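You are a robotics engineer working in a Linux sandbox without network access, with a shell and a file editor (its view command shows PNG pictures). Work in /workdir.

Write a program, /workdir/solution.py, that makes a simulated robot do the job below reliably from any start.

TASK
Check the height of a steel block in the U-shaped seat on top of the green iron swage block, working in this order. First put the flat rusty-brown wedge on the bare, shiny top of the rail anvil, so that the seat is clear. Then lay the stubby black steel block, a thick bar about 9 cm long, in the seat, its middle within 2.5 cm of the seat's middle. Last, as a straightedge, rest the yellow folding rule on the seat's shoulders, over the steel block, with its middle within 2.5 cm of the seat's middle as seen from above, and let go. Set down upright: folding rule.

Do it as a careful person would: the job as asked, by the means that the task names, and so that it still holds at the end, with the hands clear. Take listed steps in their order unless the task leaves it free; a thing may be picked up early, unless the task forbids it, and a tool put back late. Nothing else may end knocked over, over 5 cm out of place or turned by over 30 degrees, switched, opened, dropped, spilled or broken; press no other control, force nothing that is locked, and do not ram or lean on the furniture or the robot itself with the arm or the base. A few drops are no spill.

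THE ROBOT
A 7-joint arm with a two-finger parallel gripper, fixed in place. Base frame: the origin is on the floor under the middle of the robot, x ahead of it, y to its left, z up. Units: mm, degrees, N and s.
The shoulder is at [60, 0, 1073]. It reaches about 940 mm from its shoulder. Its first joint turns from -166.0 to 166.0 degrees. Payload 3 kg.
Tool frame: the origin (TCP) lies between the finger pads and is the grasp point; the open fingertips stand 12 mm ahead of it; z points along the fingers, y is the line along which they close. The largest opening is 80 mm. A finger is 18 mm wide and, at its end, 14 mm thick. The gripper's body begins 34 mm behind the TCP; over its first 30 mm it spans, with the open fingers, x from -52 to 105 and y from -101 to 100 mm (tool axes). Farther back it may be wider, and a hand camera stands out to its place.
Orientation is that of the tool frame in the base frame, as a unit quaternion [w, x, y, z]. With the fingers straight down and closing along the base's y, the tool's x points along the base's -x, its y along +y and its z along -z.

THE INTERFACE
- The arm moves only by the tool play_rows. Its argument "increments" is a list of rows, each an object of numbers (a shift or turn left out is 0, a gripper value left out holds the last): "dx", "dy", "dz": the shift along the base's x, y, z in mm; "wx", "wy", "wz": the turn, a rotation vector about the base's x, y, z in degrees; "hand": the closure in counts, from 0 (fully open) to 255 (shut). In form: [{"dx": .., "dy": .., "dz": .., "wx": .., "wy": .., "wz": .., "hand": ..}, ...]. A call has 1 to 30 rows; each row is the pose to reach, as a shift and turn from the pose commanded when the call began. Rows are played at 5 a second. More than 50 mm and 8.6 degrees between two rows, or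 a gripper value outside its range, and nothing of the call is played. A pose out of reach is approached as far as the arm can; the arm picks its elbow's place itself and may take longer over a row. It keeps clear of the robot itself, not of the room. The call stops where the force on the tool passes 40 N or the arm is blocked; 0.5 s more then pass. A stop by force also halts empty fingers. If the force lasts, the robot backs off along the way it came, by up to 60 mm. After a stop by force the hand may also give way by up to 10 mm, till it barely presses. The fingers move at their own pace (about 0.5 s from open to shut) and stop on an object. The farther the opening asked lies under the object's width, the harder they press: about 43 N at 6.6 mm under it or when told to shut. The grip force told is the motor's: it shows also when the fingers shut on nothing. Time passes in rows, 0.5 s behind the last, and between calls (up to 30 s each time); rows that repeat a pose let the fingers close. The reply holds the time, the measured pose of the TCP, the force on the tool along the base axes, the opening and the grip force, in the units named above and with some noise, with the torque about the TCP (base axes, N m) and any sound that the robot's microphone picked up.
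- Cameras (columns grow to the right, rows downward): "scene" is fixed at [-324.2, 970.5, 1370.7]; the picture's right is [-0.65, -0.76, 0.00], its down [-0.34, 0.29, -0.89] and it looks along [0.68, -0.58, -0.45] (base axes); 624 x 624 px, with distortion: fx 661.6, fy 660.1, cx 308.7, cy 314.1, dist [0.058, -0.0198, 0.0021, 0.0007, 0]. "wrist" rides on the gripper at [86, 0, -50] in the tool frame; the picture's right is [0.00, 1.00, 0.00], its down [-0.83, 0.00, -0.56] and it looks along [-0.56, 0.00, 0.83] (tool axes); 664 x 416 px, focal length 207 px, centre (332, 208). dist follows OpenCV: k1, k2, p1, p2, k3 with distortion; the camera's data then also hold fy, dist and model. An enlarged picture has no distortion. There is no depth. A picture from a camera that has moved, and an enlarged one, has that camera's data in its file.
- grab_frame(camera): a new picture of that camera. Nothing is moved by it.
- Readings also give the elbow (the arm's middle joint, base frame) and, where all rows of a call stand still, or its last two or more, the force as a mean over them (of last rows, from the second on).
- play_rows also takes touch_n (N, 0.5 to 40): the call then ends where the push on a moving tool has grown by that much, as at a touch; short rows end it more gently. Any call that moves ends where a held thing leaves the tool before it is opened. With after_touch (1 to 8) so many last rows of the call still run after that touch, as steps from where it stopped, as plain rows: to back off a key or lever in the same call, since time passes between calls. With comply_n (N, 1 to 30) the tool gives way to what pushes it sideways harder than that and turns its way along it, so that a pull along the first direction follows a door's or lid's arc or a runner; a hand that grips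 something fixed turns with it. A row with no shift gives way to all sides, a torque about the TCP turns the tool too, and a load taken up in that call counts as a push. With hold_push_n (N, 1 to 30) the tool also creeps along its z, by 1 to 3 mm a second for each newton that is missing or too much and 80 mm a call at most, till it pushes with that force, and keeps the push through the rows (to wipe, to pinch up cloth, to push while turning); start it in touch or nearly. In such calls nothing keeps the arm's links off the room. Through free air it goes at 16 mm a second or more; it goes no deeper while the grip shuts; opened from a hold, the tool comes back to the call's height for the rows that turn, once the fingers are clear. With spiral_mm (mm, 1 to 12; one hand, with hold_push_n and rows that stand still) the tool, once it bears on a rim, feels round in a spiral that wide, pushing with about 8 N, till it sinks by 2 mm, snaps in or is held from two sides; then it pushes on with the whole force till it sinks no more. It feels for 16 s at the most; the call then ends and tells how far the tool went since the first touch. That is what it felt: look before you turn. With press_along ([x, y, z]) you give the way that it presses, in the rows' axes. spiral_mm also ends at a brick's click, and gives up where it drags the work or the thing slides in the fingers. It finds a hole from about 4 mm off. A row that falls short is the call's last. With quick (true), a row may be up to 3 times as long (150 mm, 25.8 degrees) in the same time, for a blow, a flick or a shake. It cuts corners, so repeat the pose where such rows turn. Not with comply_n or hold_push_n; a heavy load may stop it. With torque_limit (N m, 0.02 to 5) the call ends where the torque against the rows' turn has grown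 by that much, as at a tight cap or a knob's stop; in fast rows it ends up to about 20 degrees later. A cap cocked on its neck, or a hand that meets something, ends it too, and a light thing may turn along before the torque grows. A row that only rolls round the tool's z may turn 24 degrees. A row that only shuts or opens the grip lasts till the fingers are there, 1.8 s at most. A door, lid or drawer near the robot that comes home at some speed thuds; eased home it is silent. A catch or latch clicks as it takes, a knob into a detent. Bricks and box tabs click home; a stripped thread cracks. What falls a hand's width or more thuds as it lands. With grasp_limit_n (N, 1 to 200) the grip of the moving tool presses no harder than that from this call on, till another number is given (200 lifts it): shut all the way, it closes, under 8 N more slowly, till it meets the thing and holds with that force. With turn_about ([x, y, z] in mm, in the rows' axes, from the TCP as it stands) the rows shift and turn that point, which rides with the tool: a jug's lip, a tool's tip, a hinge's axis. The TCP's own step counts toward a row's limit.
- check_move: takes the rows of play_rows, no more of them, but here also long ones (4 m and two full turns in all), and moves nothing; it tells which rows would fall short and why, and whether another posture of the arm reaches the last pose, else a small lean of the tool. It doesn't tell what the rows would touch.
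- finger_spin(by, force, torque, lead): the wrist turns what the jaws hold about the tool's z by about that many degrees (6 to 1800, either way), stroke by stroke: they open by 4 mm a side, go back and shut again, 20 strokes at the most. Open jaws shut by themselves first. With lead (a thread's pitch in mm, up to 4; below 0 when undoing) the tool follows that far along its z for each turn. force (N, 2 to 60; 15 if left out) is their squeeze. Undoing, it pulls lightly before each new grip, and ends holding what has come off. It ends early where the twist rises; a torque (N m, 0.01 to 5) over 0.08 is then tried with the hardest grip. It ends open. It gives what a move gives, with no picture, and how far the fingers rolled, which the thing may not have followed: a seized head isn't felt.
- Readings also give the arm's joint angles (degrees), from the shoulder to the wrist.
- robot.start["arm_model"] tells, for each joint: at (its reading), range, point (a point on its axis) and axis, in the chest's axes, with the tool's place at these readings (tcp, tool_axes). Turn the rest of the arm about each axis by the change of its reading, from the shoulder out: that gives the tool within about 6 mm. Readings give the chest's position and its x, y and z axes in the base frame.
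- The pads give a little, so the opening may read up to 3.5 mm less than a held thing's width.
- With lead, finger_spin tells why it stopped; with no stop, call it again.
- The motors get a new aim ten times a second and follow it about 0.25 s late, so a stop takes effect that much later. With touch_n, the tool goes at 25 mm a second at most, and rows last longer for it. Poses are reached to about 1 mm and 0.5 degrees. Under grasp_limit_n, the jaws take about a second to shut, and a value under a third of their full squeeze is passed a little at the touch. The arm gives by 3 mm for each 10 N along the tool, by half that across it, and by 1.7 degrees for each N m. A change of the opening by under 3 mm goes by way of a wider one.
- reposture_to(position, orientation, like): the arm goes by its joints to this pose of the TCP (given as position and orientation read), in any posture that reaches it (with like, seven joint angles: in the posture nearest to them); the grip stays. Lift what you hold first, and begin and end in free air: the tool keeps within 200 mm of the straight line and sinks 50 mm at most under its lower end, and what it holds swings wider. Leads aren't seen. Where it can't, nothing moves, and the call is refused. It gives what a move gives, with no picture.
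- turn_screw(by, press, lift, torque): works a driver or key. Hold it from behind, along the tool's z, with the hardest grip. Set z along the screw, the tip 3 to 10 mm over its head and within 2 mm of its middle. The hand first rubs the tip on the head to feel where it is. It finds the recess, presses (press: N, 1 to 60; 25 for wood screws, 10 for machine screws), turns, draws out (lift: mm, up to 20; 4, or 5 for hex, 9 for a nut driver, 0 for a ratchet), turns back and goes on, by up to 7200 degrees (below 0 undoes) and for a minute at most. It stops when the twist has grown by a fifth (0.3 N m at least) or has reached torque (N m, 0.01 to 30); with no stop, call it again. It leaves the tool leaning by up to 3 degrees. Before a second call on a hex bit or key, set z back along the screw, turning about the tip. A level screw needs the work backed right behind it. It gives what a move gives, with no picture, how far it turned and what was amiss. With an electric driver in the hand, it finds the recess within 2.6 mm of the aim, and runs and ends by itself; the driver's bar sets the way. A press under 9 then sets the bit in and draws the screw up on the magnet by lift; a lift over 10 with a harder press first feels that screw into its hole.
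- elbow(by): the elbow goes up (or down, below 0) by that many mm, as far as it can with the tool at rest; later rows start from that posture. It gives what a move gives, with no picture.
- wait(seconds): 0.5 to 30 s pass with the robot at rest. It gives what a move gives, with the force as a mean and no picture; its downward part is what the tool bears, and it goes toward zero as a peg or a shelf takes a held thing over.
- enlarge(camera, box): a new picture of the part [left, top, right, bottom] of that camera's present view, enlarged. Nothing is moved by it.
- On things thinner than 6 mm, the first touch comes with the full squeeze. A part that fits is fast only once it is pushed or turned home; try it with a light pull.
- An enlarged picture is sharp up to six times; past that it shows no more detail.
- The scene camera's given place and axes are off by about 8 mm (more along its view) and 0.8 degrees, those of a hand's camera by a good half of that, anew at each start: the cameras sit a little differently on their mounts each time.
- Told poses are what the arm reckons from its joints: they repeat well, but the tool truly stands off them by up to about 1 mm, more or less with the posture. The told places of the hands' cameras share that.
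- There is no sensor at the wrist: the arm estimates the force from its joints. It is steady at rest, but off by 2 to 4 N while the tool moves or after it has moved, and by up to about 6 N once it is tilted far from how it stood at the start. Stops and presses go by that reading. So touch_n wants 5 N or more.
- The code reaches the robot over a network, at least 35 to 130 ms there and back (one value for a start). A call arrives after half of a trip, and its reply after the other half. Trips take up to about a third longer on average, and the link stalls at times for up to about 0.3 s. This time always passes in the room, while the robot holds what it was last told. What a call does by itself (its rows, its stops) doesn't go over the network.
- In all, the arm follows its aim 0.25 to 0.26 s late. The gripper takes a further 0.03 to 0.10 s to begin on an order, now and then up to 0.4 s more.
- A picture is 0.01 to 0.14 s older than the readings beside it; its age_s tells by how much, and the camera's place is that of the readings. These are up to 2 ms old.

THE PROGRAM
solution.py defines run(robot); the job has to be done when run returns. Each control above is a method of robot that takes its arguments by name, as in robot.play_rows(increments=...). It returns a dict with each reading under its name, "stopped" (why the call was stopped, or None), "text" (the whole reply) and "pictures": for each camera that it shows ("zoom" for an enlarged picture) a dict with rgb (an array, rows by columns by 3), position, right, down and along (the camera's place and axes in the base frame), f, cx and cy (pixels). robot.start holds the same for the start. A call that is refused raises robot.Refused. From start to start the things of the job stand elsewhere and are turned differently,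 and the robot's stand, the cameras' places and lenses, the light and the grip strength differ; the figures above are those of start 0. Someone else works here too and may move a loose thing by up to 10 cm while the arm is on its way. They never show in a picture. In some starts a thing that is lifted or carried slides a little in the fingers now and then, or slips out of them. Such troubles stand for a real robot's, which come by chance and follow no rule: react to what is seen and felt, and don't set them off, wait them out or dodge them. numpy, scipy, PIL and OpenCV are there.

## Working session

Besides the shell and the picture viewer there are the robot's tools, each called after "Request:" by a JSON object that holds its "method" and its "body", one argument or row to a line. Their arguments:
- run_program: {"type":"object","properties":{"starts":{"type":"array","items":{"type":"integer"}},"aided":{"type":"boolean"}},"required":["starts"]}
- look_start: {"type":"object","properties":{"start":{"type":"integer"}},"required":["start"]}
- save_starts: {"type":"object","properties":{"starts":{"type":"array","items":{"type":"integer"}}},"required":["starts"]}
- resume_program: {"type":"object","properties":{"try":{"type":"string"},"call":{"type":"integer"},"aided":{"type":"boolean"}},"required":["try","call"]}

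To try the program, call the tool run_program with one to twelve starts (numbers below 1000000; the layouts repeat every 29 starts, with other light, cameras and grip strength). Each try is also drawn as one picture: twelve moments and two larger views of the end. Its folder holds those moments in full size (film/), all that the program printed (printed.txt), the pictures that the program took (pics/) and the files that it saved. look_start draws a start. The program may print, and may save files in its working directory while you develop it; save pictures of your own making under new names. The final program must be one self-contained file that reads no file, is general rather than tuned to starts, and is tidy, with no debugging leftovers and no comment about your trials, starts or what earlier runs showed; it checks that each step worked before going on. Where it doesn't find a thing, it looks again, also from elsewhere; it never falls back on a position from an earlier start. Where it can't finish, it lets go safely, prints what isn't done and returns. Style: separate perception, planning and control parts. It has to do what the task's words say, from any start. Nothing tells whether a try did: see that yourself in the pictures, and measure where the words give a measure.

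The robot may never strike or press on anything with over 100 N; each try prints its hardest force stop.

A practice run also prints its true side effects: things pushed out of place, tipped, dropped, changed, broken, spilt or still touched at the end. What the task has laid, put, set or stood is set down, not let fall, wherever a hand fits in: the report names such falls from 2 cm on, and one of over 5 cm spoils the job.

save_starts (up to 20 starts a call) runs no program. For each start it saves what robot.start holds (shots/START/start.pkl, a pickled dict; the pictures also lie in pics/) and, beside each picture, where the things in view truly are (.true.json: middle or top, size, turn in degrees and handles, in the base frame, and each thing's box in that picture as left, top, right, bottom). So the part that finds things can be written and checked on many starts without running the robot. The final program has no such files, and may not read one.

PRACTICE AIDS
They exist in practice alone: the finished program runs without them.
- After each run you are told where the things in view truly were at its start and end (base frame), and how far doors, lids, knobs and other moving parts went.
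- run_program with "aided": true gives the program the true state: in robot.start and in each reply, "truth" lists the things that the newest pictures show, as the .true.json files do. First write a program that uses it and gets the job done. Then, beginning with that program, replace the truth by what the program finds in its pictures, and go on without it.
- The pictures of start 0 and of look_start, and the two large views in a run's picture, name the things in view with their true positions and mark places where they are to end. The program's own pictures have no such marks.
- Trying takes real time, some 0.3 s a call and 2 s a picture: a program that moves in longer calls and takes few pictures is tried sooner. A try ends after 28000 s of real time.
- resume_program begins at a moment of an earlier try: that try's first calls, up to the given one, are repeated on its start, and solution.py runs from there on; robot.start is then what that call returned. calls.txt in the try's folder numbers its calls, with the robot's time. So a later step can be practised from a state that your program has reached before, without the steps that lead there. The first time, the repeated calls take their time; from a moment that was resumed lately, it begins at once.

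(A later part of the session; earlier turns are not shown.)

```bash
cd /workdir && ls dev && cat dev/build.sh && dev/build.sh dev/z_spy.py && wc -l solution.py dev/p*.py && ls runs | tail -5
```

```text
aided.py
armdev.py
build.sh
collect.py
collect2.py
data.py
e.py
ed.py
ev.sh
kin.py
lib.py
mc.py
mounts.pkl
p0_head.py
p1a_view.py
p1b_relief.py
p1c_block.py
p1d_thing.py
p2a_kin.py
p2b_plan.py
p2c_work.py
p3_control.py
p4_job.py
plan_lib.py
short.py
t1.py
t2.py
test_find.py
z_drop.py
z_spy.py
#!/bin/sh
cd /workdir; cat dev/p0_head.py dev/p1*.py dev/p2*.py dev/p3*.py dev/p4*.py > final.py
cat final.py "$@" > solution.py; python3 -c "import solution" && wc -l final.py
1559 final.py
  1635 solution.py
   110 dev/p0_head.py
   104 dev/p1a_view.py
    26 dev/p1b_relief.py
   176 dev/p1c_block.py
   241 dev/p1d_thing.py
    88 dev/p2a_kin.py
   202 dev/p2b_plan.py
   158 dev/p2c_work.py
   247 dev/p3_control.py
   207 dev/p4_job.py
    14 dev/plan_lib.py
  3208 total
020_start131
020_start31
020_start32
020_start44
020_start46
```

```bash
cd /workdir && cat dev/p0_head.py dev/p2b_plan.py dev/p2c_work.py
```

```text
"""Check the height of a steel bar in the seat of a swage block.

The wedge goes from the seat onto the rail anvil, the bar into the seat and the folding rule
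upright across the seat's shoulders. Units are mm, degrees and N, in the robot's base frame.
"""
from contextlib import suppress
from dataclasses import dataclass, field, replace
from functools import cache
from itertools import combinations, product

import cv2
import numpy as np
from scipy import ndimage
from scipy.optimize import least_squares, minimize
from scipy.spatial import ConvexHull, cKDTree
from scipy.spatial.transform import Rotation


class Trouble(Exception):
    """Something keeps the job from being done."""


class Mishap(Exception):
    """A step went wrong and can be tried again."""


class Slip(Mishap):
    """The held thing has left the fingers at some place."""

    def __init__(self, place):
        super().__init__("it slipped out of the fingers")
        self.place = place


# ------------------------------------------------------------------------------------------
# Geometry
# ------------------------------------------------------------------------------------------

X, Y, UP = np.eye(3)


def unit(vector):
    return vector / np.linalg.norm(vector, axis=-1, keepdims=True)


def heading(degrees):
    return np.array([np.cos(np.radians(degrees)), np.sin(np.radians(degrees)), 0.0])


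def bearing(vector):
    return np.degrees(np.arctan2(vector[..., 1], vector[..., 0]))


def turn(rotation_vector):
    return Rotation.from_rotvec(rotation_vector, degrees=True).as_matrix()


def level_axes(along):
    """Axes with x along the level part of a direction and z up."""
    x = unit(along * [1, 1, 0])
    return np.column_stack([x, np.cross(UP, x), UP])


def downward_axes(along):
    """Tool axes with x along the level part of a direction and the fingers straight down."""
    return level_axes(along) * [1, -1, -1]


@dataclass
class Pose:
    position: np.ndarray
    axes: np.ndarray

    def __matmul__(self, other):
        return Pose(self.to_outer(other.position), self.axes @ other.axes)

    def inverse(self):
        return Pose(-self.position @ self.axes, self.axes.T)

    def to_outer(self, points):
        return self.position + np.asarray(points, float) @ self.axes.T

    def to_inner(self, points):
        return (points - self.position) @ self.axes

    def shifted(self, shift):
        return Pose(self.position + shift, self.axes)

    def at_height(self, height):
        return self.shifted(UP * (height - self.position[2]))

    def step_to(self, other):
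        """The shift and the rotation vector that lead to another pose."""
        rotation = Rotation.from_matrix(other.axes @ self.axes.T).as_rotvec(degrees=True)
        return np.r_[other.position - self.position, rotation]

    def stepped(self, step):
        return Pose(self.position + step[:3], turn(step[3:]) @ self.axes)


@dataclass
class Box:
    pose: Pose
    size: np.ndarray

    def distance(self, points):
        outside = np.abs(self.pose.to_inner(points)) - np.asarray(self.size) / 2
        return np.linalg.norm(np.maximum(outside, 0), axis=-1) + np.minimum(outside.max(-1), 0)


def straight(start, end, pace):
    """Poses along a straight line, at most a pace and 7 degrees apart."""
    step = start.step_to(end)
    count = int(max(np.linalg.norm(step[:3]) / pace, np.linalg.norm(step[3:]) / 7)) + 1
    return [start.stepped(step * (index + 1) / count) for index in range(count)]


def partway(place, pose, share):
    """A pose level with another and turned alike, a share of the way to it from over a place."""
    return pose.shifted((1 - share) * (place - pose.position) * [1, 1, 0])


def least_distance(obstacles, points):
    return min((obstacle.distance(points).min() for obstacle in obstacles), default=np.inf)


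class Planner:
    """Chooses poses and postures. The hand travels at a height that clears the workplace."""

    SWIVELS = np.arange(-60, 61, 15.0)

    def __init__(self, start, mount):
        self.kinematics = Kinematics(start)
        self.mount = mount
        self.travel_height = start["position"][2]
        self.solids, self.clutter = [], []

    def strain(self, postures):
        """What speaks against postures: little room, a stretched arm, a joint near its end."""
        room = self.kinematics.clearance(postures, self.solids + self.clutter)
        return (np.abs(postures[:, 2]) / 60 + np.maximum(0, 60 - room) / 15
                + np.maximum(0, 52 - postures[:, 3]) / 10
                + np.maximum(0, 25 - self.kinematics.spare_angle(postures)) / 10
                + np.where(room > 3, 0, np.inf))

    def ranked(self, poses, costs, joints):
        """Cost, index and posture of each way to reach one of the poses, the best first."""
        if not poses:
            return []
        postures, valid = self.kinematics.reach(poses, self.SWIVELS)
        totals = (np.repeat(costs, len(self.SWIVELS)) + self.strain(postures)
                  + np.abs(postures - joints).max(1) / 300)
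        return [(totals[way], way // len(self.SWIVELS), postures[way])
                for way in np.argsort(totals) if valid[way] and np.isfinite(totals[way])]

    def track(self, joints, path):
        """The postures that the arm takes along a path, or None where it can't follow."""
        postures = [joints]
        for pose in path:
            posture, reached = self.kinematics.solve(postures[-1][None], pose.position,
                                                     pose.axes, steps=4)
            if not reached[0] or self.kinematics.spare_angle(posture)[0] < 3:
                return None
            postures.append(posture[0])
        return np.array(postures)

    def gate(self, pose, posture, height):
        """The pose and posture at a height from which to come down to a pose, or None."""
        if pose.position[2] > height - 5:
            return pose, posture
        inward = unit((self.kinematics.shoulder - pose.position) * [1, 1, 0])
        for pull in (0, 25, 50, 75, 100, 150, 200):
            gate = pose.at_height(height).shifted(inward * pull)
            postures = self.track(posture, straight(pose, gate, 50))
            if postures is not None and postures[-1, 3] > min(46, posture[3] - 1):
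                return gate, postures[-1]
        return None

    def viewpoints(self, target, height, joints, leans=(0, 12, 24, 34), unlike=(), across=None):
        """Poses at a height with the target in plain view, and their postures.

        They may be asked to be turned unlike other poses, or to look across from a side."""
        poses, costs = [], []
        slants = (0, 10, 20, 30) if across is None else (35, 45)
        for yaw, lean, slant in product(range(0, 360, 20), leans, slants):
            if 18 <= lean + slant <= 45:
                axes = downward_axes(heading(yaw)) @ turn(Y * lean)
                camera = axes @ self.mount.position
                distance = height + camera[2] - target[2]
                eye = target + distance * (UP + heading(yaw) * np.tan(np.radians(slant)))
                poses.append(Pose(eye - camera, axes))
                turns = [np.linalg.norm(pose.step_to(poses[-1])[3:]) for pose in unlike]
                sight = target + np.outer((150, 200, 250), (eye - target) / distance)
                costs.append(slant / 8 + abs(34 - lean - slant) / 25
                             + sum(max(0, 100 - angle) / 15 for angle in turns)
                             + max(0, 150 - least_distance(self.clutter, sight)) / 25
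                             - (0 if across is None else 20 * abs(heading(yaw) @ across)))
        return [(poses[index], posture) for _, index, posture in self.ranked(poses, costs, joints)]

    def lookouts(self, azimuth, joints):
        """A pose at the travel height that overlooks one side of the robot, in its postures."""
        place = self.kinematics.shoulder * [1, 1, 0] + heading(azimuth) * 430
        pose = Pose(place + UP * self.travel_height, downward_axes(-heading(azimuth)) @ turn(Y * 8))
        return [(pose, posture) for _, _, posture in self.ranked([pose], [0], joints)]

    def stations(self, first):
        """Places on one level to search from, within reach, the nearest to the first one first."""
        places = [first + 320 * np.array([x, y, 0]) for x, y in product(range(-2, 3), repeat=2)]
        near = [place for place in places
                if 250 < np.linalg.norm((place - self.kinematics.shoulder)[:2]) < 950]
        return sorted(near, key=lambda place: np.linalg.norm(place - first))[:8]

    def halfway(self, joints, posture):
        """A pose and posture between two postures, not under the travel height."""
        middle = (joints + posture)[None] / 2
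        position, axes = (part[0] for part in self.kinematics.chain(middle)[2:])
        position[2] = max(position[2], self.travel_height)
        return Pose(position, axes), self.kinematics.solve(middle, position, axes)[0][0]

    def finger_room(self, grip, tool):
        return least_distance(self.solids, tool.to_outer(grip.finger_points()))

    def placings(self, grip, goals, joints):
        """Cost, tool pose and posture of the ways to hold a thing at a goal, the best first."""
        tools, costs = [], []
        for cost, goal in goals:
            tool = goal @ grip.held.inverse()
            room = self.finger_room(grip, tool)
            if room > 1:
                tools.append(tool)
                costs.append(cost + max(0, 4 - room) / 2)
        return [(cost, tools[index], posture)
                for cost, index, posture in self.ranked(tools, costs, joints)]

    def pickings(self, thing, pose, goals, joints, failed):
        """Grip and posture of the ways to take a thing so that it can be laid, the best first."""
        options = []
        for choices in grips(thing, pose):
            for cost, grip in choices:
                tool = grip.tool(pose)
                if self.finger_room(grip, tool) > 0.5:
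                    cost += sum(3 for other in failed if np.abs(tool.step_to(other)).max() < 12)
                    options.append((cost, grip, tool))
                    break
        ways = {}
        for cost, index, posture in self.ranked([tool for _, _, tool in options],
                                                [cost for cost, _, _ in options], joints):
            if index not in ways and len(ways) < 16:
                grip = options[index][1]
                placings = self.placings(grip, goals, posture)
                if placings:
                    ways[index] = cost + placings[0][0], grip, posture
        return [way[1:] for way in sorted(ways.values(), key=lambda way: way[0])]

    def way_out(self, thing, pose):
        """The shift along itself that draws a thing away from what is tall and may overhang it."""
        def cost(shift):
            room = least_distance(self.clutter, pose.shifted(shift).to_outer(thing.points))
            return max(0, 40 - room) + np.linalg.norm(shift) / 10

        return min(np.outer(np.arange(-120, 121, 10), unit(pose.axes[:, 0] * [1, 1, 0])), key=cost)

    def routes(self, grip, start, tool, posture, workplace):
        """The corners of ways from a start to over a tool pose, those with the least fall first.

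        From the bench a thing is carried low to the side of the block and lifted only there."""
        hang = start.position[2] - grip.thing.lowest(start @ grip.held)
        side = workplace.beside_rail() + UP * (hang + 65)
        end = tool.shifted(UP * 35)
        heights = (end.position[2], workplace.top + hang + 22, workplace.top + hang + 65)
        for height in sorted({max(height, start.position[2]) for height in heights}):
            gate = self.gate(tool, posture, height)
            if not gate:
                continue
            leads = [[start.at_height(side[2]), Pose(side + UP * slope, axes),
                      partway(side, gate[0], share)]
                     for slope in (0, 60, 120) if start.position[2] < side[2] < height - slope
                     for axes in (tool.axes, start.axes) for share in (0, 0.25)]
            top = start.at_height(height)
            for lead in [*leads, [top, Pose(top.position, tool.axes)], [top]]:
                for share in (0.3, 0.45, 0.6, 0.75) if height > end.position[2] + 50 else ():
                    yield [*lead, partway(lead[-1].position, gate[0], share), end]
                yield [*lead, gate[0]]

    def carrying(self, grip, start, joints, placings, workplace):
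        """The path to over the best placing to which a free route leads, and its tool pose."""
        ways, tried = [], []
        for cost, tool, posture in placings:
            if any(tool is other for other in tried) or len(ways) == 4 or len(tried) == 12:
                continue
            tried.append(tool)
            for rank, corners in enumerate(self.routes(grip, start, tool, posture, workplace)):
                lift = straight(start, corners[0], 40)
                path = [pose for leg in zip(corners, corners[1:]) for pose in straight(*leg, 40)]
                swept = np.array([pose.to_outer(grip.load_points()) for pose in path])
                if least_distance(self.solids + self.clutter, swept) < 12:
                    continue
                postures = self.track(joints, lift + path + straight(path[-1], tool, 40))
                if postures is not None and self.has_room(postures[len(lift):]):
                    cost += (self.strain(postures).max() + rank / 8
                             + np.linalg.norm(start.step_to(tool)[3:]) / 90)
                    ways.append((cost, lift + path, tool))
                    break
        cost, *way = min(ways + [(np.inf,)], key=lambda way: way[0])
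        return way if np.isfinite(cost) else None

    def has_room(self, postures):
        """Whether the arm keeps well clear of everything, or as clear as it is at the ends."""
        room = self.kinematics.clearance(postures, self.solids + self.clutter)
        return room.min() > min(25, room[0] - 2, room[-1] - 2)


class Clutter:
    """Tall things on the bench, as columns under the surface points that were seen of them."""

    def __init__(self, points, bench):
        crowd = cKDTree(points).query_ball_point(points, 15, return_length=True)
        tops = np.unique((points[crowd >= 20] / 10).round(), axis=0) * 10
        columns = [(x, y, z) for x, y, top in tops for z in np.arange(top, bench, -20)]
        self.tree = cKDTree(np.reshape(columns, (-1, 3)))

    def distance(self, points):
        return self.tree.query(points, distance_upper_bound=160)[0]


class Workplace:
    """The block, the rail anvil under it and the bench: where things may lie and belong."""

    RAIL_ENDS, RAIL_WIDTH, PLATE_WIDTH = (-180, 316), 58, 240
    SHOULDERS_MIDDLE = -3

    def __init__(self, block):
        self.block = block
        self.seat = block.pose.position
        self.top = self.seat[2] + Block.SHOULDERS
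        self.anvil = None
        self.bench = None
        self.bench_side = None

    def solids(self):
        (back, front), base = self.RAIL_ENDS, self.bench - self.seat[2]

        def box(width, top):
            middle = np.array([(back + front) / 2, 0, (base + top) / 2])
            return Box(self.block.pose @ Pose(middle, np.eye(3)), (front - back, width, top - base))

        bench = Box(Pose(self.seat + UP * (base - 50), np.eye(3)), (4000, 4000, 100))
        return [self.block, box(self.RAIL_WIDTH, Block.SOLE), box(self.PLATE_WIDTH, base + 9), bench]

    def stock_rest(self):
        """The room in line with the seat, off the bench, that holds the rest for long stock."""
        middle = np.array([0, -240 * self.bench_side, -435])
        return Box(self.block.pose @ Pose(middle, np.eye(3)), (140, 120, 1000))

    def beside_rail(self):
        """A place on the bench next to the block, clear of the plate and of the bench's edge."""
        return self.block.pose.to_outer([30, 230 * self.bench_side, self.bench - self.seat[2]])

    def levels(self):
        return [self.bench, *(self.seat[2] + np.array([Block.SOLE, Block.FEET, 0, Block.SHOULDERS]))]

    def settled(self, thing, pose):
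        """The pose set exactly on the bench, if it lies there."""
        gap = thing.lowest(pose) - self.bench
        return pose.shifted(-UP * gap) if gap < 5 else pose

    def ground_under(self, point):
        """Where something that falls from a point would land."""
        way = point - np.arange(0, 600, 5.0)[:, None] * UP
        return way[np.argmax(np.min([solid.distance(way) for solid in self.solids()], axis=0) < 10)]

    def clutter(self, points):
        apart = np.min([solid.distance(points) for solid in self.solids()], axis=0)
        return Clutter(points[apart > 48], self.bench)

    def goal(self, thing):
        """Where a thing is to lie."""
        half = thing.size[2] / 2
        if thing is WEDGE:
            return Pose(self.anvil + UP * half, self.block.pose.axes)
        if thing is BAR:
            return self.block.pose @ Pose(UP * half, level_axes(Y))
        middle = np.array([self.SHOULDERS_MIDDLE, 0, Block.SHOULDERS + half])
        return self.block.pose @ Pose(middle, np.eye(3))

    def goals(self, thing, pose):
        """Cost and pose of the ways to lay a thing: either way round, shifted along itself.

        A rule on its head can be turned over only on the block, so it is first brought there."""
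        shifts = {WEDGE: (0,), BAR: (-15, -12, 12, 15), RULE: (0, -7, 7, -12, 12)}[thing]
        lifts = (0, 4, 8) if thing is WEDGE else (0,)
        over = thing is RULE and pose.axes[2, 2] < -0.7 and pose.position[2] < self.top
        goal = self.goal(thing) @ Pose(np.zeros(3), turn(X * 180 * over))
        return [(abs(shift) / 6 + lift / 40, goal @ Pose(X * shift + UP * lift, turn(UP * yaw)))
                for shift, lift, yaw in product(shifts, lifts, (0, 180))]

    def is_in_place(self, thing, pose):
        goal = self.goal(thing)
        along, aside, above = np.abs(goal.to_inner(pose.position))
        aligned = abs(pose.axes[:, 0] @ goal.axes[:, 0]) > 0.94 and above < 8
        if thing is WEDGE:
            return aligned and along < 35 and aside < 15 and abs(pose.axes[2, 2]) > 0.94
        return aligned and np.hypot(along, aside) < 19 and (thing is BAR or pose.axes[2, 2] > 0.94)


@dataclass
class Grip:
    """A way to hold a thing: how it lies in the tool's axes and how wide it is there.

    To reach farther the hand may come rolled about the thing, which then turns to the pads."""
    thing: Thing
    held: Pose
    width: float
    opening: float
    roll: float

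    def tool(self, pose):
        """The tool's pose for taking the thing where it lies."""
        return pose @ Pose(np.zeros(3), turn(X * self.roll)) @ self.held.inverse()

    def squeeze(self):
        """A force that is ample for the weight and its lever; more would fling a slipping thing."""
        return self.thing.weight * (10 + float(np.linalg.norm(self.held.position[:2])) / 2.5)

    def finger_points(self):
        """Points on the fingers, shut and open, in the tool's axes."""
        spans = np.linspace(self.width / 2, self.opening / 2 + 14, 4)
        return np.array([*product((-9, 0, 9), np.r_[-spans, spans], (12, 0, -12, -24))])

    def load_points(self):
        """Points on the fingers and on the held thing, in the tool's axes."""
        return np.vstack([self.finger_points(), self.held.to_outer(self.thing.points)])


def grip_ranges(thing, on_edge):
    """Where to take a thing: offsets along it with their costs, rises and plays of the fingers."""
    if thing is WEDGE:
        return {0: 0, 3: 0.05, 6: 0.1, 28: 4, 38: 4}, (3, 4.5, 6, 7.5, 9, 10.5), (14, 8)
    if thing is BAR:
        return {28: 0}, (1, 3, 5.5, 8), (22, 12)
    if on_edge:
        return {0: 0, 25: 0.7, 50: 1.4, 75: 4, 95: 6}, (3, 8), (26, 14)
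    return {56: 0, 90: 4}, (5, 7, 9), (18, 12)


def grips(thing, pose):
    """The ways to take a thing: for each its depths and openings with their costs, best first.

    It is taken from above, but a rule that stands on its head on the block from the side."""
    faces = [pose.axes @ turn(X * angle) for angle in (0, 90, 180, 270)]
    frames = [max(faces, key=lambda axes: axes[2, 2])]
    if thing is RULE and pose.axes[2, 2] < -0.7:
        frames += faces[1::2]
    for frame in frames:
        on_edge = abs(frame[:, 1] @ pose.axes[:, 1]) > 0.5
        width = thing.size[1 if on_edge else 2]
        offsets, rises, plays = grip_ranges(thing, on_edge)
        for way, offset, lean, roll in product((1, -1), {*offsets, *(-each for each in offsets)},
                                               (0, -10, 10, 20, 30, 45, 60), (0, -5, 5, -10, 10, -20, 20)):
            axes = frame * [way, -way, -1] @ turn(Y * lean)
            corner = heading(abs(lean)) @ (12, 9, 0) - 12
            choices = []
            for rise, play in product(rises, plays):
                tool = Pose(pose.position + frame @ [-way * offset, 0, rise + corner], axes)
                cost = (offsets[abs(offset)] + (offset < 0) / 5 + abs(lean) / 15 + abs(roll) / 4
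                        + (rise - rises[0]) / 3 + (plays[0] - play) / 10)
                choices.append((cost, Grip(thing, tool.inverse() @ pose, width, width + play, roll)))
            yield sorted(choices, key=lambda choice: choice[0])
```

```bash
cd /workdir && cat dev/p3_control.py dev/p4_job.py
```

```text
# ------------------------------------------------------------------------------------------
# Control
# ------------------------------------------------------------------------------------------

class Arm:
    """Moves the arm and the fingers and keeps their latest readings."""

    ROW_KEYS = ("dx", "dy", "dz", "wx", "wy", "wz")
    FULL_OPENING = 80

    def __init__(self, robot):
        self.robot = robot
        self.note(robot.start)

    def note(self, reply):
        axes = Rotation.from_quat(np.roll(reply["orientation"], -1)).as_matrix()
        self.pose = Pose(np.array(reply["position"], float), axes)
        self.joints = np.array(reply["joint angles"], float)
        self.opening, self.squeeze = reply["grip_width"], reply["grip_force"]
        self.stopped = reply.get("stopped")

    def follow(self, path, **options):
        for first in range(0, len(path), 24):
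            rows = [dict(zip(self.ROW_KEYS, self.pose.step_to(pose).tolist()))
                    for pose in path[first:first + 24]]
            self.note(self.robot.play_rows(increments=rows + rows[-1:] * 2, **options))
            if self.stopped:
                return

    def move(self, pose, pace=35, **options):
        self.follow(straight(self.pose, pose, pace), **options)

    def swing(self, pose, posture):
        """Goes by the joints to a pose in a given posture; False if the robot finds no way."""
        orientation = np.roll(Rotation.from_matrix(pose.axes).as_quat(), 1)
        try:
            self.note(self.robot.reposture_to(position=pose.position.tolist(),
                                              orientation=orientation.tolist(),
                                              like=posture.tolist()))
        except self.robot.Refused:
            return False
        return True

    def set_opening(self, opening, squeeze=200):
        counts = int(np.clip(round(255 * (1 - opening / self.FULL_OPENING)), 0, 255))
        self.note(self.robot.play_rows(increments=[{"hand": counts}] * 3, grasp_limit_n=squeeze))


class HandCamera:
    """Takes pictures with the wrist camera, corrected for its mount and its colour cast."""

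    def __init__(self, robot, arm):
        self.robot, self.arm = robot, arm
        self.lens = View.of(robot.start["pictures"]["wrist"])
        self.mount = arm.pose.inverse() @ self.lens.eye
        self.error = Pose(np.zeros(3), np.eye(3))
        self.cast = np.ones(3, np.float32)

    def look(self, target=None, radius=None):
        """The whole view, or the part that shows a target with a radius round it."""
        size = np.array(self.lens.image.shape[1::-1])
        middle, half = size / 2, size / 2
        if target is not None:
            lens = replace(self.lens, eye=self.arm.pose @ self.mount)
            depth = max(lens.eye.to_inner(target)[2], 1)
            half = half * np.clip(lens.focal * radius / depth / half[1], 1 / 6, 1)
            middle = np.clip(lens.project(target), half, size - half)
        box = np.r_[middle - half, middle + half].round().astype(int).tolist()
        picture = self.robot.enlarge(camera="wrist", box=box)["pictures"]["zoom"]
        return View.of(picture).corrected(self.error).balanced(self.cast)


class Hand:
    """Takes the hand to look at things, to pick them up and to set them down."""

    HOVER = 70
    TOUCH = 7
    AROUND = [(0, 1), (0.8, 0), (0, -1), (-0.8, 0)]

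    def __init__(self, robot):
        self.arm = Arm(robot)
        self.camera = HandCamera(robot, self.arm)
        self.planner = Planner(robot.start, self.camera.mount)
        self.grip = None

    def follow(self, path):
        """A move through free air."""
        self.arm.follow(path)
        self.check_hold()
        if self.arm.stopped or np.linalg.norm(self.arm.pose.position - path[-1].position) > 12:
            raise Mishap(f"the arm fell short ({self.arm.stopped or 'out of reach'})")

    def move(self, pose, pace=35):
        self.follow(straight(self.arm.pose, pose, pace))

    def check_hold(self):
        if self.grip and (self.arm.opening < 3 or "left the tool" in (self.arm.stopped or "")):
            place = self.arm.pose.to_outer(self.grip.held.position)
            self.grip = None
            raise Slip(place)

    def rise(self, height=0, pace=35):
        """Goes up to a height, by default the travel height."""
        start = self.arm.pose
        height = height or self.planner.travel_height
        gate = self.planner.gate(start, self.arm.joints, height)
        pose = gate[0] if gate else start.at_height(height)
        if pose is not start:
            self.move(pose, pace)

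    def travel(self, ways):
        """Goes up and over to the first of some poses and postures that the robot can get to."""
        self.rise()
        for pose, posture in ways[:6]:
            arrived = self.arm.swing(pose, posture) or (
                self.arm.swing(*self.planner.halfway(self.arm.joints, posture))
                and not self.arm.stopped and self.arm.swing(pose, posture))
            self.check_hold()
            if self.arm.stopped:
                raise Mishap(f"the arm fell short ({self.arm.stopped})")
            if arrived:
                return True
        return False

    def overlook(self, azimuths):
        views = []
        for azimuth in azimuths:
            if self.travel(self.planner.lookouts(azimuth, self.arm.joints)):
                self.arm.move(self.arm.pose)
                views.append(self.camera.look())
        return views

    def survey(self, target, radii, stops=AROUND, **wishes):
        """For each radius, views of a target from some stops round a place above it."""
        views = [[] for _ in radii]
        height = max(self.planner.travel_height, target[2] + 1.35 * radii[0])
        self.rise(height)
        if self.travel(self.planner.viewpoints(target, height, self.arm.joints, **wishes)):
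            middle = self.arm.pose
            spread = np.clip((height - target[2]) / 4, 65, 100)
            for stop in stops:
                self.arm.move(middle.shifted(level_axes(middle.axes[:, 0])[:, :2] @ stop * spread))
                for series, radius in zip(views, radii):
                    series.append(self.camera.look(target, radius))
        return views

    def calibrate(self, target):
        """Finds the error of the camera's mount from views with the hand turned several ways."""
        self.camera.error = Pose(np.zeros(3), np.eye(3))
        views, poses = [], []
        for lean in (0, 0, 40):
            views += self.survey(target, [170], self.AROUND[::2], leans=[lean], unlike=poses)[0]
            poses.append(self.arm.pose)
        views = self.survey(target, [170])[0] + views
        error = mount_error(views, target)
        if error is None:
            return None
        self.camera.error = error
        return [view.corrected(error) for view in views]

    def approach(self, pose, pickings):
        """Goes above a thing for the first picking in reach; gives its grip and hovering pose."""
        for grip, posture in pickings:
            tool = grip.tool(pose)
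            hover = tool.shifted(-self.HOVER * tool.axes[:, 2])
            postures = self.planner.track(posture, straight(tool, hover, 35))
            if postures is None:
                continue
            gate = self.planner.gate(hover, postures[-1], self.planner.travel_height)
            if gate and self.travel([gate]):
                self.arm.set_opening(grip.opening)
                step = hover.step_to(self.arm.pose)
                self.move(hover.stepped(step * min(1, 180 / max(step[2], 1))))
                return grip, hover
        raise Trouble("the hand can't get at it")

    def feel_to(self, pose):
        """A slow move that ends at a touch; tells whether it got there."""
        self.arm.move(pose, 8, touch_n=self.TOUCH)
        return np.linalg.norm(self.arm.pose.position - pose.position) < 4

    def take(self, grip, tool):
        """Goes down to a tool pose and shuts the fingers; tells whether they hold the thing.

        For the thin wedge they feel their way a little deeper, down to what it lies on."""
        hover, ahead = self.arm.pose, tool.axes[:, 2]
        if self.feel_to(tool.shifted(-30 * ahead)) and self.feel_to(tool):
            if grip.thing is WEDGE:
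                self.feel_to(tool.shifted(3 * ahead))
                self.arm.move(self.arm.pose.shifted(-ahead))
            self.arm.set_opening(0, grip.squeeze())
            if self.arm.squeeze > 3 and -5 < self.arm.opening - grip.width < 4:
                self.grip = replace(grip, held=self.arm.pose.inverse() @ tool @ grip.held)
                return True
            self.arm.set_opening(grip.opening)
        self.arm.move(hover, 15)
        return False

    def carry(self, goals, workplace):
        """Brings the held thing over one of its goals; gives the tool's pose for laying it."""
        arm, planner, grip = self.arm, self.planner, self.grip
        shift = planner.way_out(grip.thing, arm.pose @ grip.held)
        if shift.any():
            self.move(arm.pose.shifted(UP * 4))
            self.move(arm.pose.shifted(shift), 10)
        placings = planner.placings(grip, goals, arm.joints)
        lifted = arm.pose.shifted(UP * 20)
        joints = planner.kinematics.solve([arm.joints], lifted.position, lifted.axes)[0][0]
        way = planner.carrying(grip, lifted, joints, placings, workplace)
        self.move(lifted, 10)
        if way:
            self.follow(way[0])
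            return way[1]
        height = planner.travel_height + grip.thing.size[0] / 2
        self.rise(height, 30)
        for _, tool, posture in placings[:10]:
            gate = planner.gate(tool, posture, height)
            if gate and self.travel([gate]):
                return tool
        raise Trouble("the arm can't bring it to its place")

    def set_down(self, tool):
        """Lowers the held thing till it bears, harder if it has swivelled, and lets go."""
        if self.arm.pose.position[2] > tool.position[2] + 60:
            self.move(tool.shifted(UP * 35), 25)
        for force in (self.TOUCH, 2 * self.TOUCH):
            self.arm.move(tool.shifted(-UP * 12), 3, touch_n=force)
            self.check_hold()
            if self.arm.pose.position[2] < tool.position[2] + 5:
                break
        self.let_go()

    def put_back(self, pose, workplace):
        """Sets the held thing down where it was taken, or else on what is under the hand."""
        try:
            self.set_down(self.carry([(0, pose)], workplace))
        except (Mishap, Trouble):
            if self.grip:
                self.arm.move(self.arm.pose.shifted(-UP * 500), 5, touch_n=self.TOUCH)
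                self.let_go()

    def let_go(self):
        grip, self.grip = self.grip, None
        self.arm.set_opening(grip.opening)
        self.arm.move(self.arm.pose.shifted(-self.HOVER * self.arm.pose.axes[:, 2]), 15)


# ------------------------------------------------------------------------------------------
# The job
# ------------------------------------------------------------------------------------------

@dataclass
class Step:
    """One of the job's steps, with what is known of its thing."""
    thing: Thing
    text: str
    hint: np.ndarray = None
    pose: Pose = None
    missed: list = field(default_factory=list)
    done: bool = False


class Job:
    ATTEMPTS = 30
    CONVINCING = {WEDGE: 0.44, BAR: 0.44, RULE: 0.3}

    def __init__(self, robot):
        self.robot = robot
        self.hand = Hand(robot)
        self.planner = self.hand.planner
        self.workplace = None
        self.steps = [Step(WEDGE, "put the wedge on the rail anvil"),
                      Step(BAR, "lay the steel block in the seat"),
                      Step(RULE, "rest the folding rule upright on the seat's shoulders")]

    def left(self):
        return [step for step in self.steps if not step.done]

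    def run(self):
        self.explore()
        for _ in range(self.ATTEMPTS):
            step = self.left()[0]
            try:
                self.attempt(step)
            except Mishap as mishap:
                print(f"The {step.thing.name}: {mishap}.")
                if isinstance(mishap, Slip):
                    step.hint = self.workplace.ground_under(mishap.place)
                    self.hand.arm.set_opening(Arm.FULL_OPENING / 2)
                    self.review(self.steps)
            if not self.left():
                self.review(self.steps[:1])
            if not self.left():
                return
        raise Trouble("too many attempts went wrong")

    def explore(self):
        """Finds the block, the rail's bare top, the bench and where to look for the things."""
        hand, shoulder = self.hand, self.planner.kinematics.shoulder
        height, width = self.robot.start["pictures"]["scene"]["rgb"].shape[:2]
        reply = self.robot.enlarge(camera="scene", box=[0, 0, width, height])
        scene = View.of(reply["pictures"]["zoom"])
        views = [scene.balanced(colour_cast([scene]))]
        for azimuths in ((-50, 5, 60), (100, 30, -25, -95)):
            self.planner.travel_height = self.robot.start["position"][2]
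            more = hand.overlook(azimuths)
            if len(views) == 1 and more:
                hand.camera.cast = colour_cast(more)
                more = [view.balanced(hand.camera.cast) for view in more]
            views += more
            for place in coloured_places(views, greenness, shoulder, 55)[:2]:
                if self.measure_workplace(place):
                    wedge, bar, rule = self.steps
                    wedge.hint = self.workplace.goal(RULE).position
                    bar.hint = self.workplace.beside_rail()
                    yellow = coloured_places(views, yellowness, shoulder, 60)
                    rule.hint = np.r_[yellow[0][:2], bar.hint[2]] if yellow else bar.hint
                    return
        raise Trouble("the swage block on its rail wasn't found")

    def measure_workplace(self, place):
        """Measures block, rail and bench near a place; tells whether they are all there."""
        place = place + UP * 40
        self.planner.travel_height = max(place[2] + 270, 1150)
        views = self.hand.calibrate(place)
        block = views and find_block(views[:4], place)
        block = block and aligned_on_holes(block, views)
        if not block:
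            return False
        workplace = Workplace(block)
        self.planner.travel_height = workplace.top + 145
        rail = block.pose.to_outer([215, 0, Block.SOLE])
        close, wide = self.hand.survey(rail, [120, 330])
        if not close:
            return False
        points = surface_points(wide, rail, 900, 3, rail[2] + np.arange(-300, 0, 3.0))
        workplace.anvil = bare_rail_middle(close, block)
        workplace.bench = bench_height(points, rail[2] - 40)
        if workplace.anvil is None or workplace.bench is None:
            return False
        on_bench = points[np.abs(points[:, 2] - workplace.bench) < 4]
        workplace.bench_side = np.sign(np.median(block.pose.to_inner(on_bench)[:, 1]))
        self.workplace = workplace
        self.planner.solids = [*workplace.solids(), workplace.stock_rest()]
        return True

    def inspect(self, thing, place, guesses=()):
        """The thing's pose if a close look shows it near a place, else None."""
        workplace, radius = self.workplace, thing.size[0] / 2 + 60
        on_bench = place[2] < workplace.bench + 80
        views, *wide = self.hand.survey(place, [radius, 330] if on_bench else [radius])
        if not views:
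            return None
        if on_bench:
            heights = np.arange(workplace.bench - 30, workplace.top + 60, 3.0)
            clutter = workplace.clutter(surface_points(wide[0], place, 700, 3, heights))
            self.planner.clutter = [clutter, *self.planner.clutter[:2]]
        levels = [level for level in workplace.levels() if abs(level - place[2]) < 80]
        poses = [*guesses, *likely_poses(views, thing, place, 100, levels)]
        pose, score = locate(views, thing, poses, workplace.bench)
        if score < self.CONVINCING[thing]:
            return None
        if not guesses and np.linalg.norm((pose.position - place)[:2]) > 60:
            closer = self.inspect(thing, pose.position, [pose])
            if closer:
                return closer
        pose = workplace.settled(thing, pose)
        if thing is RULE and abs(pose.axes[2, 2]) < 0.7:
            views = self.hand.survey(pose.position, [125], across=pose.axes[:, 2])[0] or views
        return scale_outward(views, pose) if thing is RULE else pose

    def search(self, thing, station):
        """The thing's pose if it lies in the wide view round a station, else None."""
        views, = self.hand.survey(station, [300])
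        guesses = views and likely_poses(views, thing, station, 300, self.workplace.levels(), 10)
        for _ in range(2):
            guess, score = locate(views, thing, guesses, self.workplace.bench)
            if score < 0.62 * self.CONVINCING[thing]:
                break
            pose = self.inspect(thing, guess.position, [guess])
            if pose:
                return pose
            guesses = [other for other in guesses
                       if np.linalg.norm(other.position - guess.position) > 40]
        return None

    def looks(self, thing, hint, guesses):
        """What is found at a place, round it, on the block, on the rail and farther off."""
        workplace = self.workplace
        stations = self.planner.stations(np.r_[hint[:2], workplace.bench])
        yield self.inspect(thing, hint, guesses)
        yield self.search(thing, stations[0])
        yield self.inspect(thing, workplace.goal(RULE).position)
        yield self.inspect(thing, workplace.anvil)
        for station in stations[1:]:
            yield self.search(thing, station)

    def find(self, step, guesses=()):
        """Finds a step's thing and notes where it lies."""
        pose = next(filter(None, self.looks(step.thing, step.hint, guesses)), None)
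        if not pose:
            raise Trouble(f"the {step.thing.name} wasn't found")
        step.pose, step.hint = pose, pose.position
        return pose

    def review(self, steps):
        """Takes up again those finished steps whose things no longer lie in their places."""
        for step in steps:
            if step.done:
                views, = self.hand.survey(step.hint, [step.thing.size[0] / 2 + 60])
                step.done = bool(confirm(views, step.thing, step.pose))
                if not step.done:
                    step.done = self.workplace.is_in_place(step.thing, self.find(step))

    def attempt(self, step):
        """Brings a thing to its place and looks whether it lies there."""
        thing, hand, workplace = step.thing, self.hand, self.workplace
        before, pose = step.pose, self.find(step)
        unmoved = before and np.linalg.norm(pose.position - before.position) < 5
        goals = workplace.goals(thing, pose)
        pickings = self.planner.pickings(thing, pose, goals, hand.arm.joints, step.missed)
        grip, hover = hand.approach(pose, pickings)
        if not hand.feel_to(hover):
            step.missed.append(grip.tool(pose))
            raise Mishap("something is in the hand's way")
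        seen = confirm([hand.camera.look(pose.position, thing.size[0])], thing, pose)
        if not seen and not unmoved:
            raise Mishap("it no longer lies where it was seen")
        tool = grip.tool(seen or pose)
        if not hand.take(grip, tool):
            step.missed.append(tool)
            raise Mishap("the fingers didn't get hold of it")
        try:
            hand.set_down(hand.carry(goals, workplace))
        finally:
            if hand.grip:
                hand.put_back(pose, workplace)
        goal = workplace.goal(thing)
        step.hint = goal.position
        step.done = workplace.is_in_place(thing, self.find(step, [goal]))
        if not step.done:
            raise Mishap("it doesn't lie in its place")


def run(robot):
    job = Job(robot)
    try:
        job.run()
    except Exception as trouble:
        print(f"Stopped: {trouble}.")
        with suppress(Mishap, robot.Refused):
            job.hand.rise()
    left = "; ".join(step.text for step in job.left())
    print(f"Not done: {left}." if left else "Done.")
```

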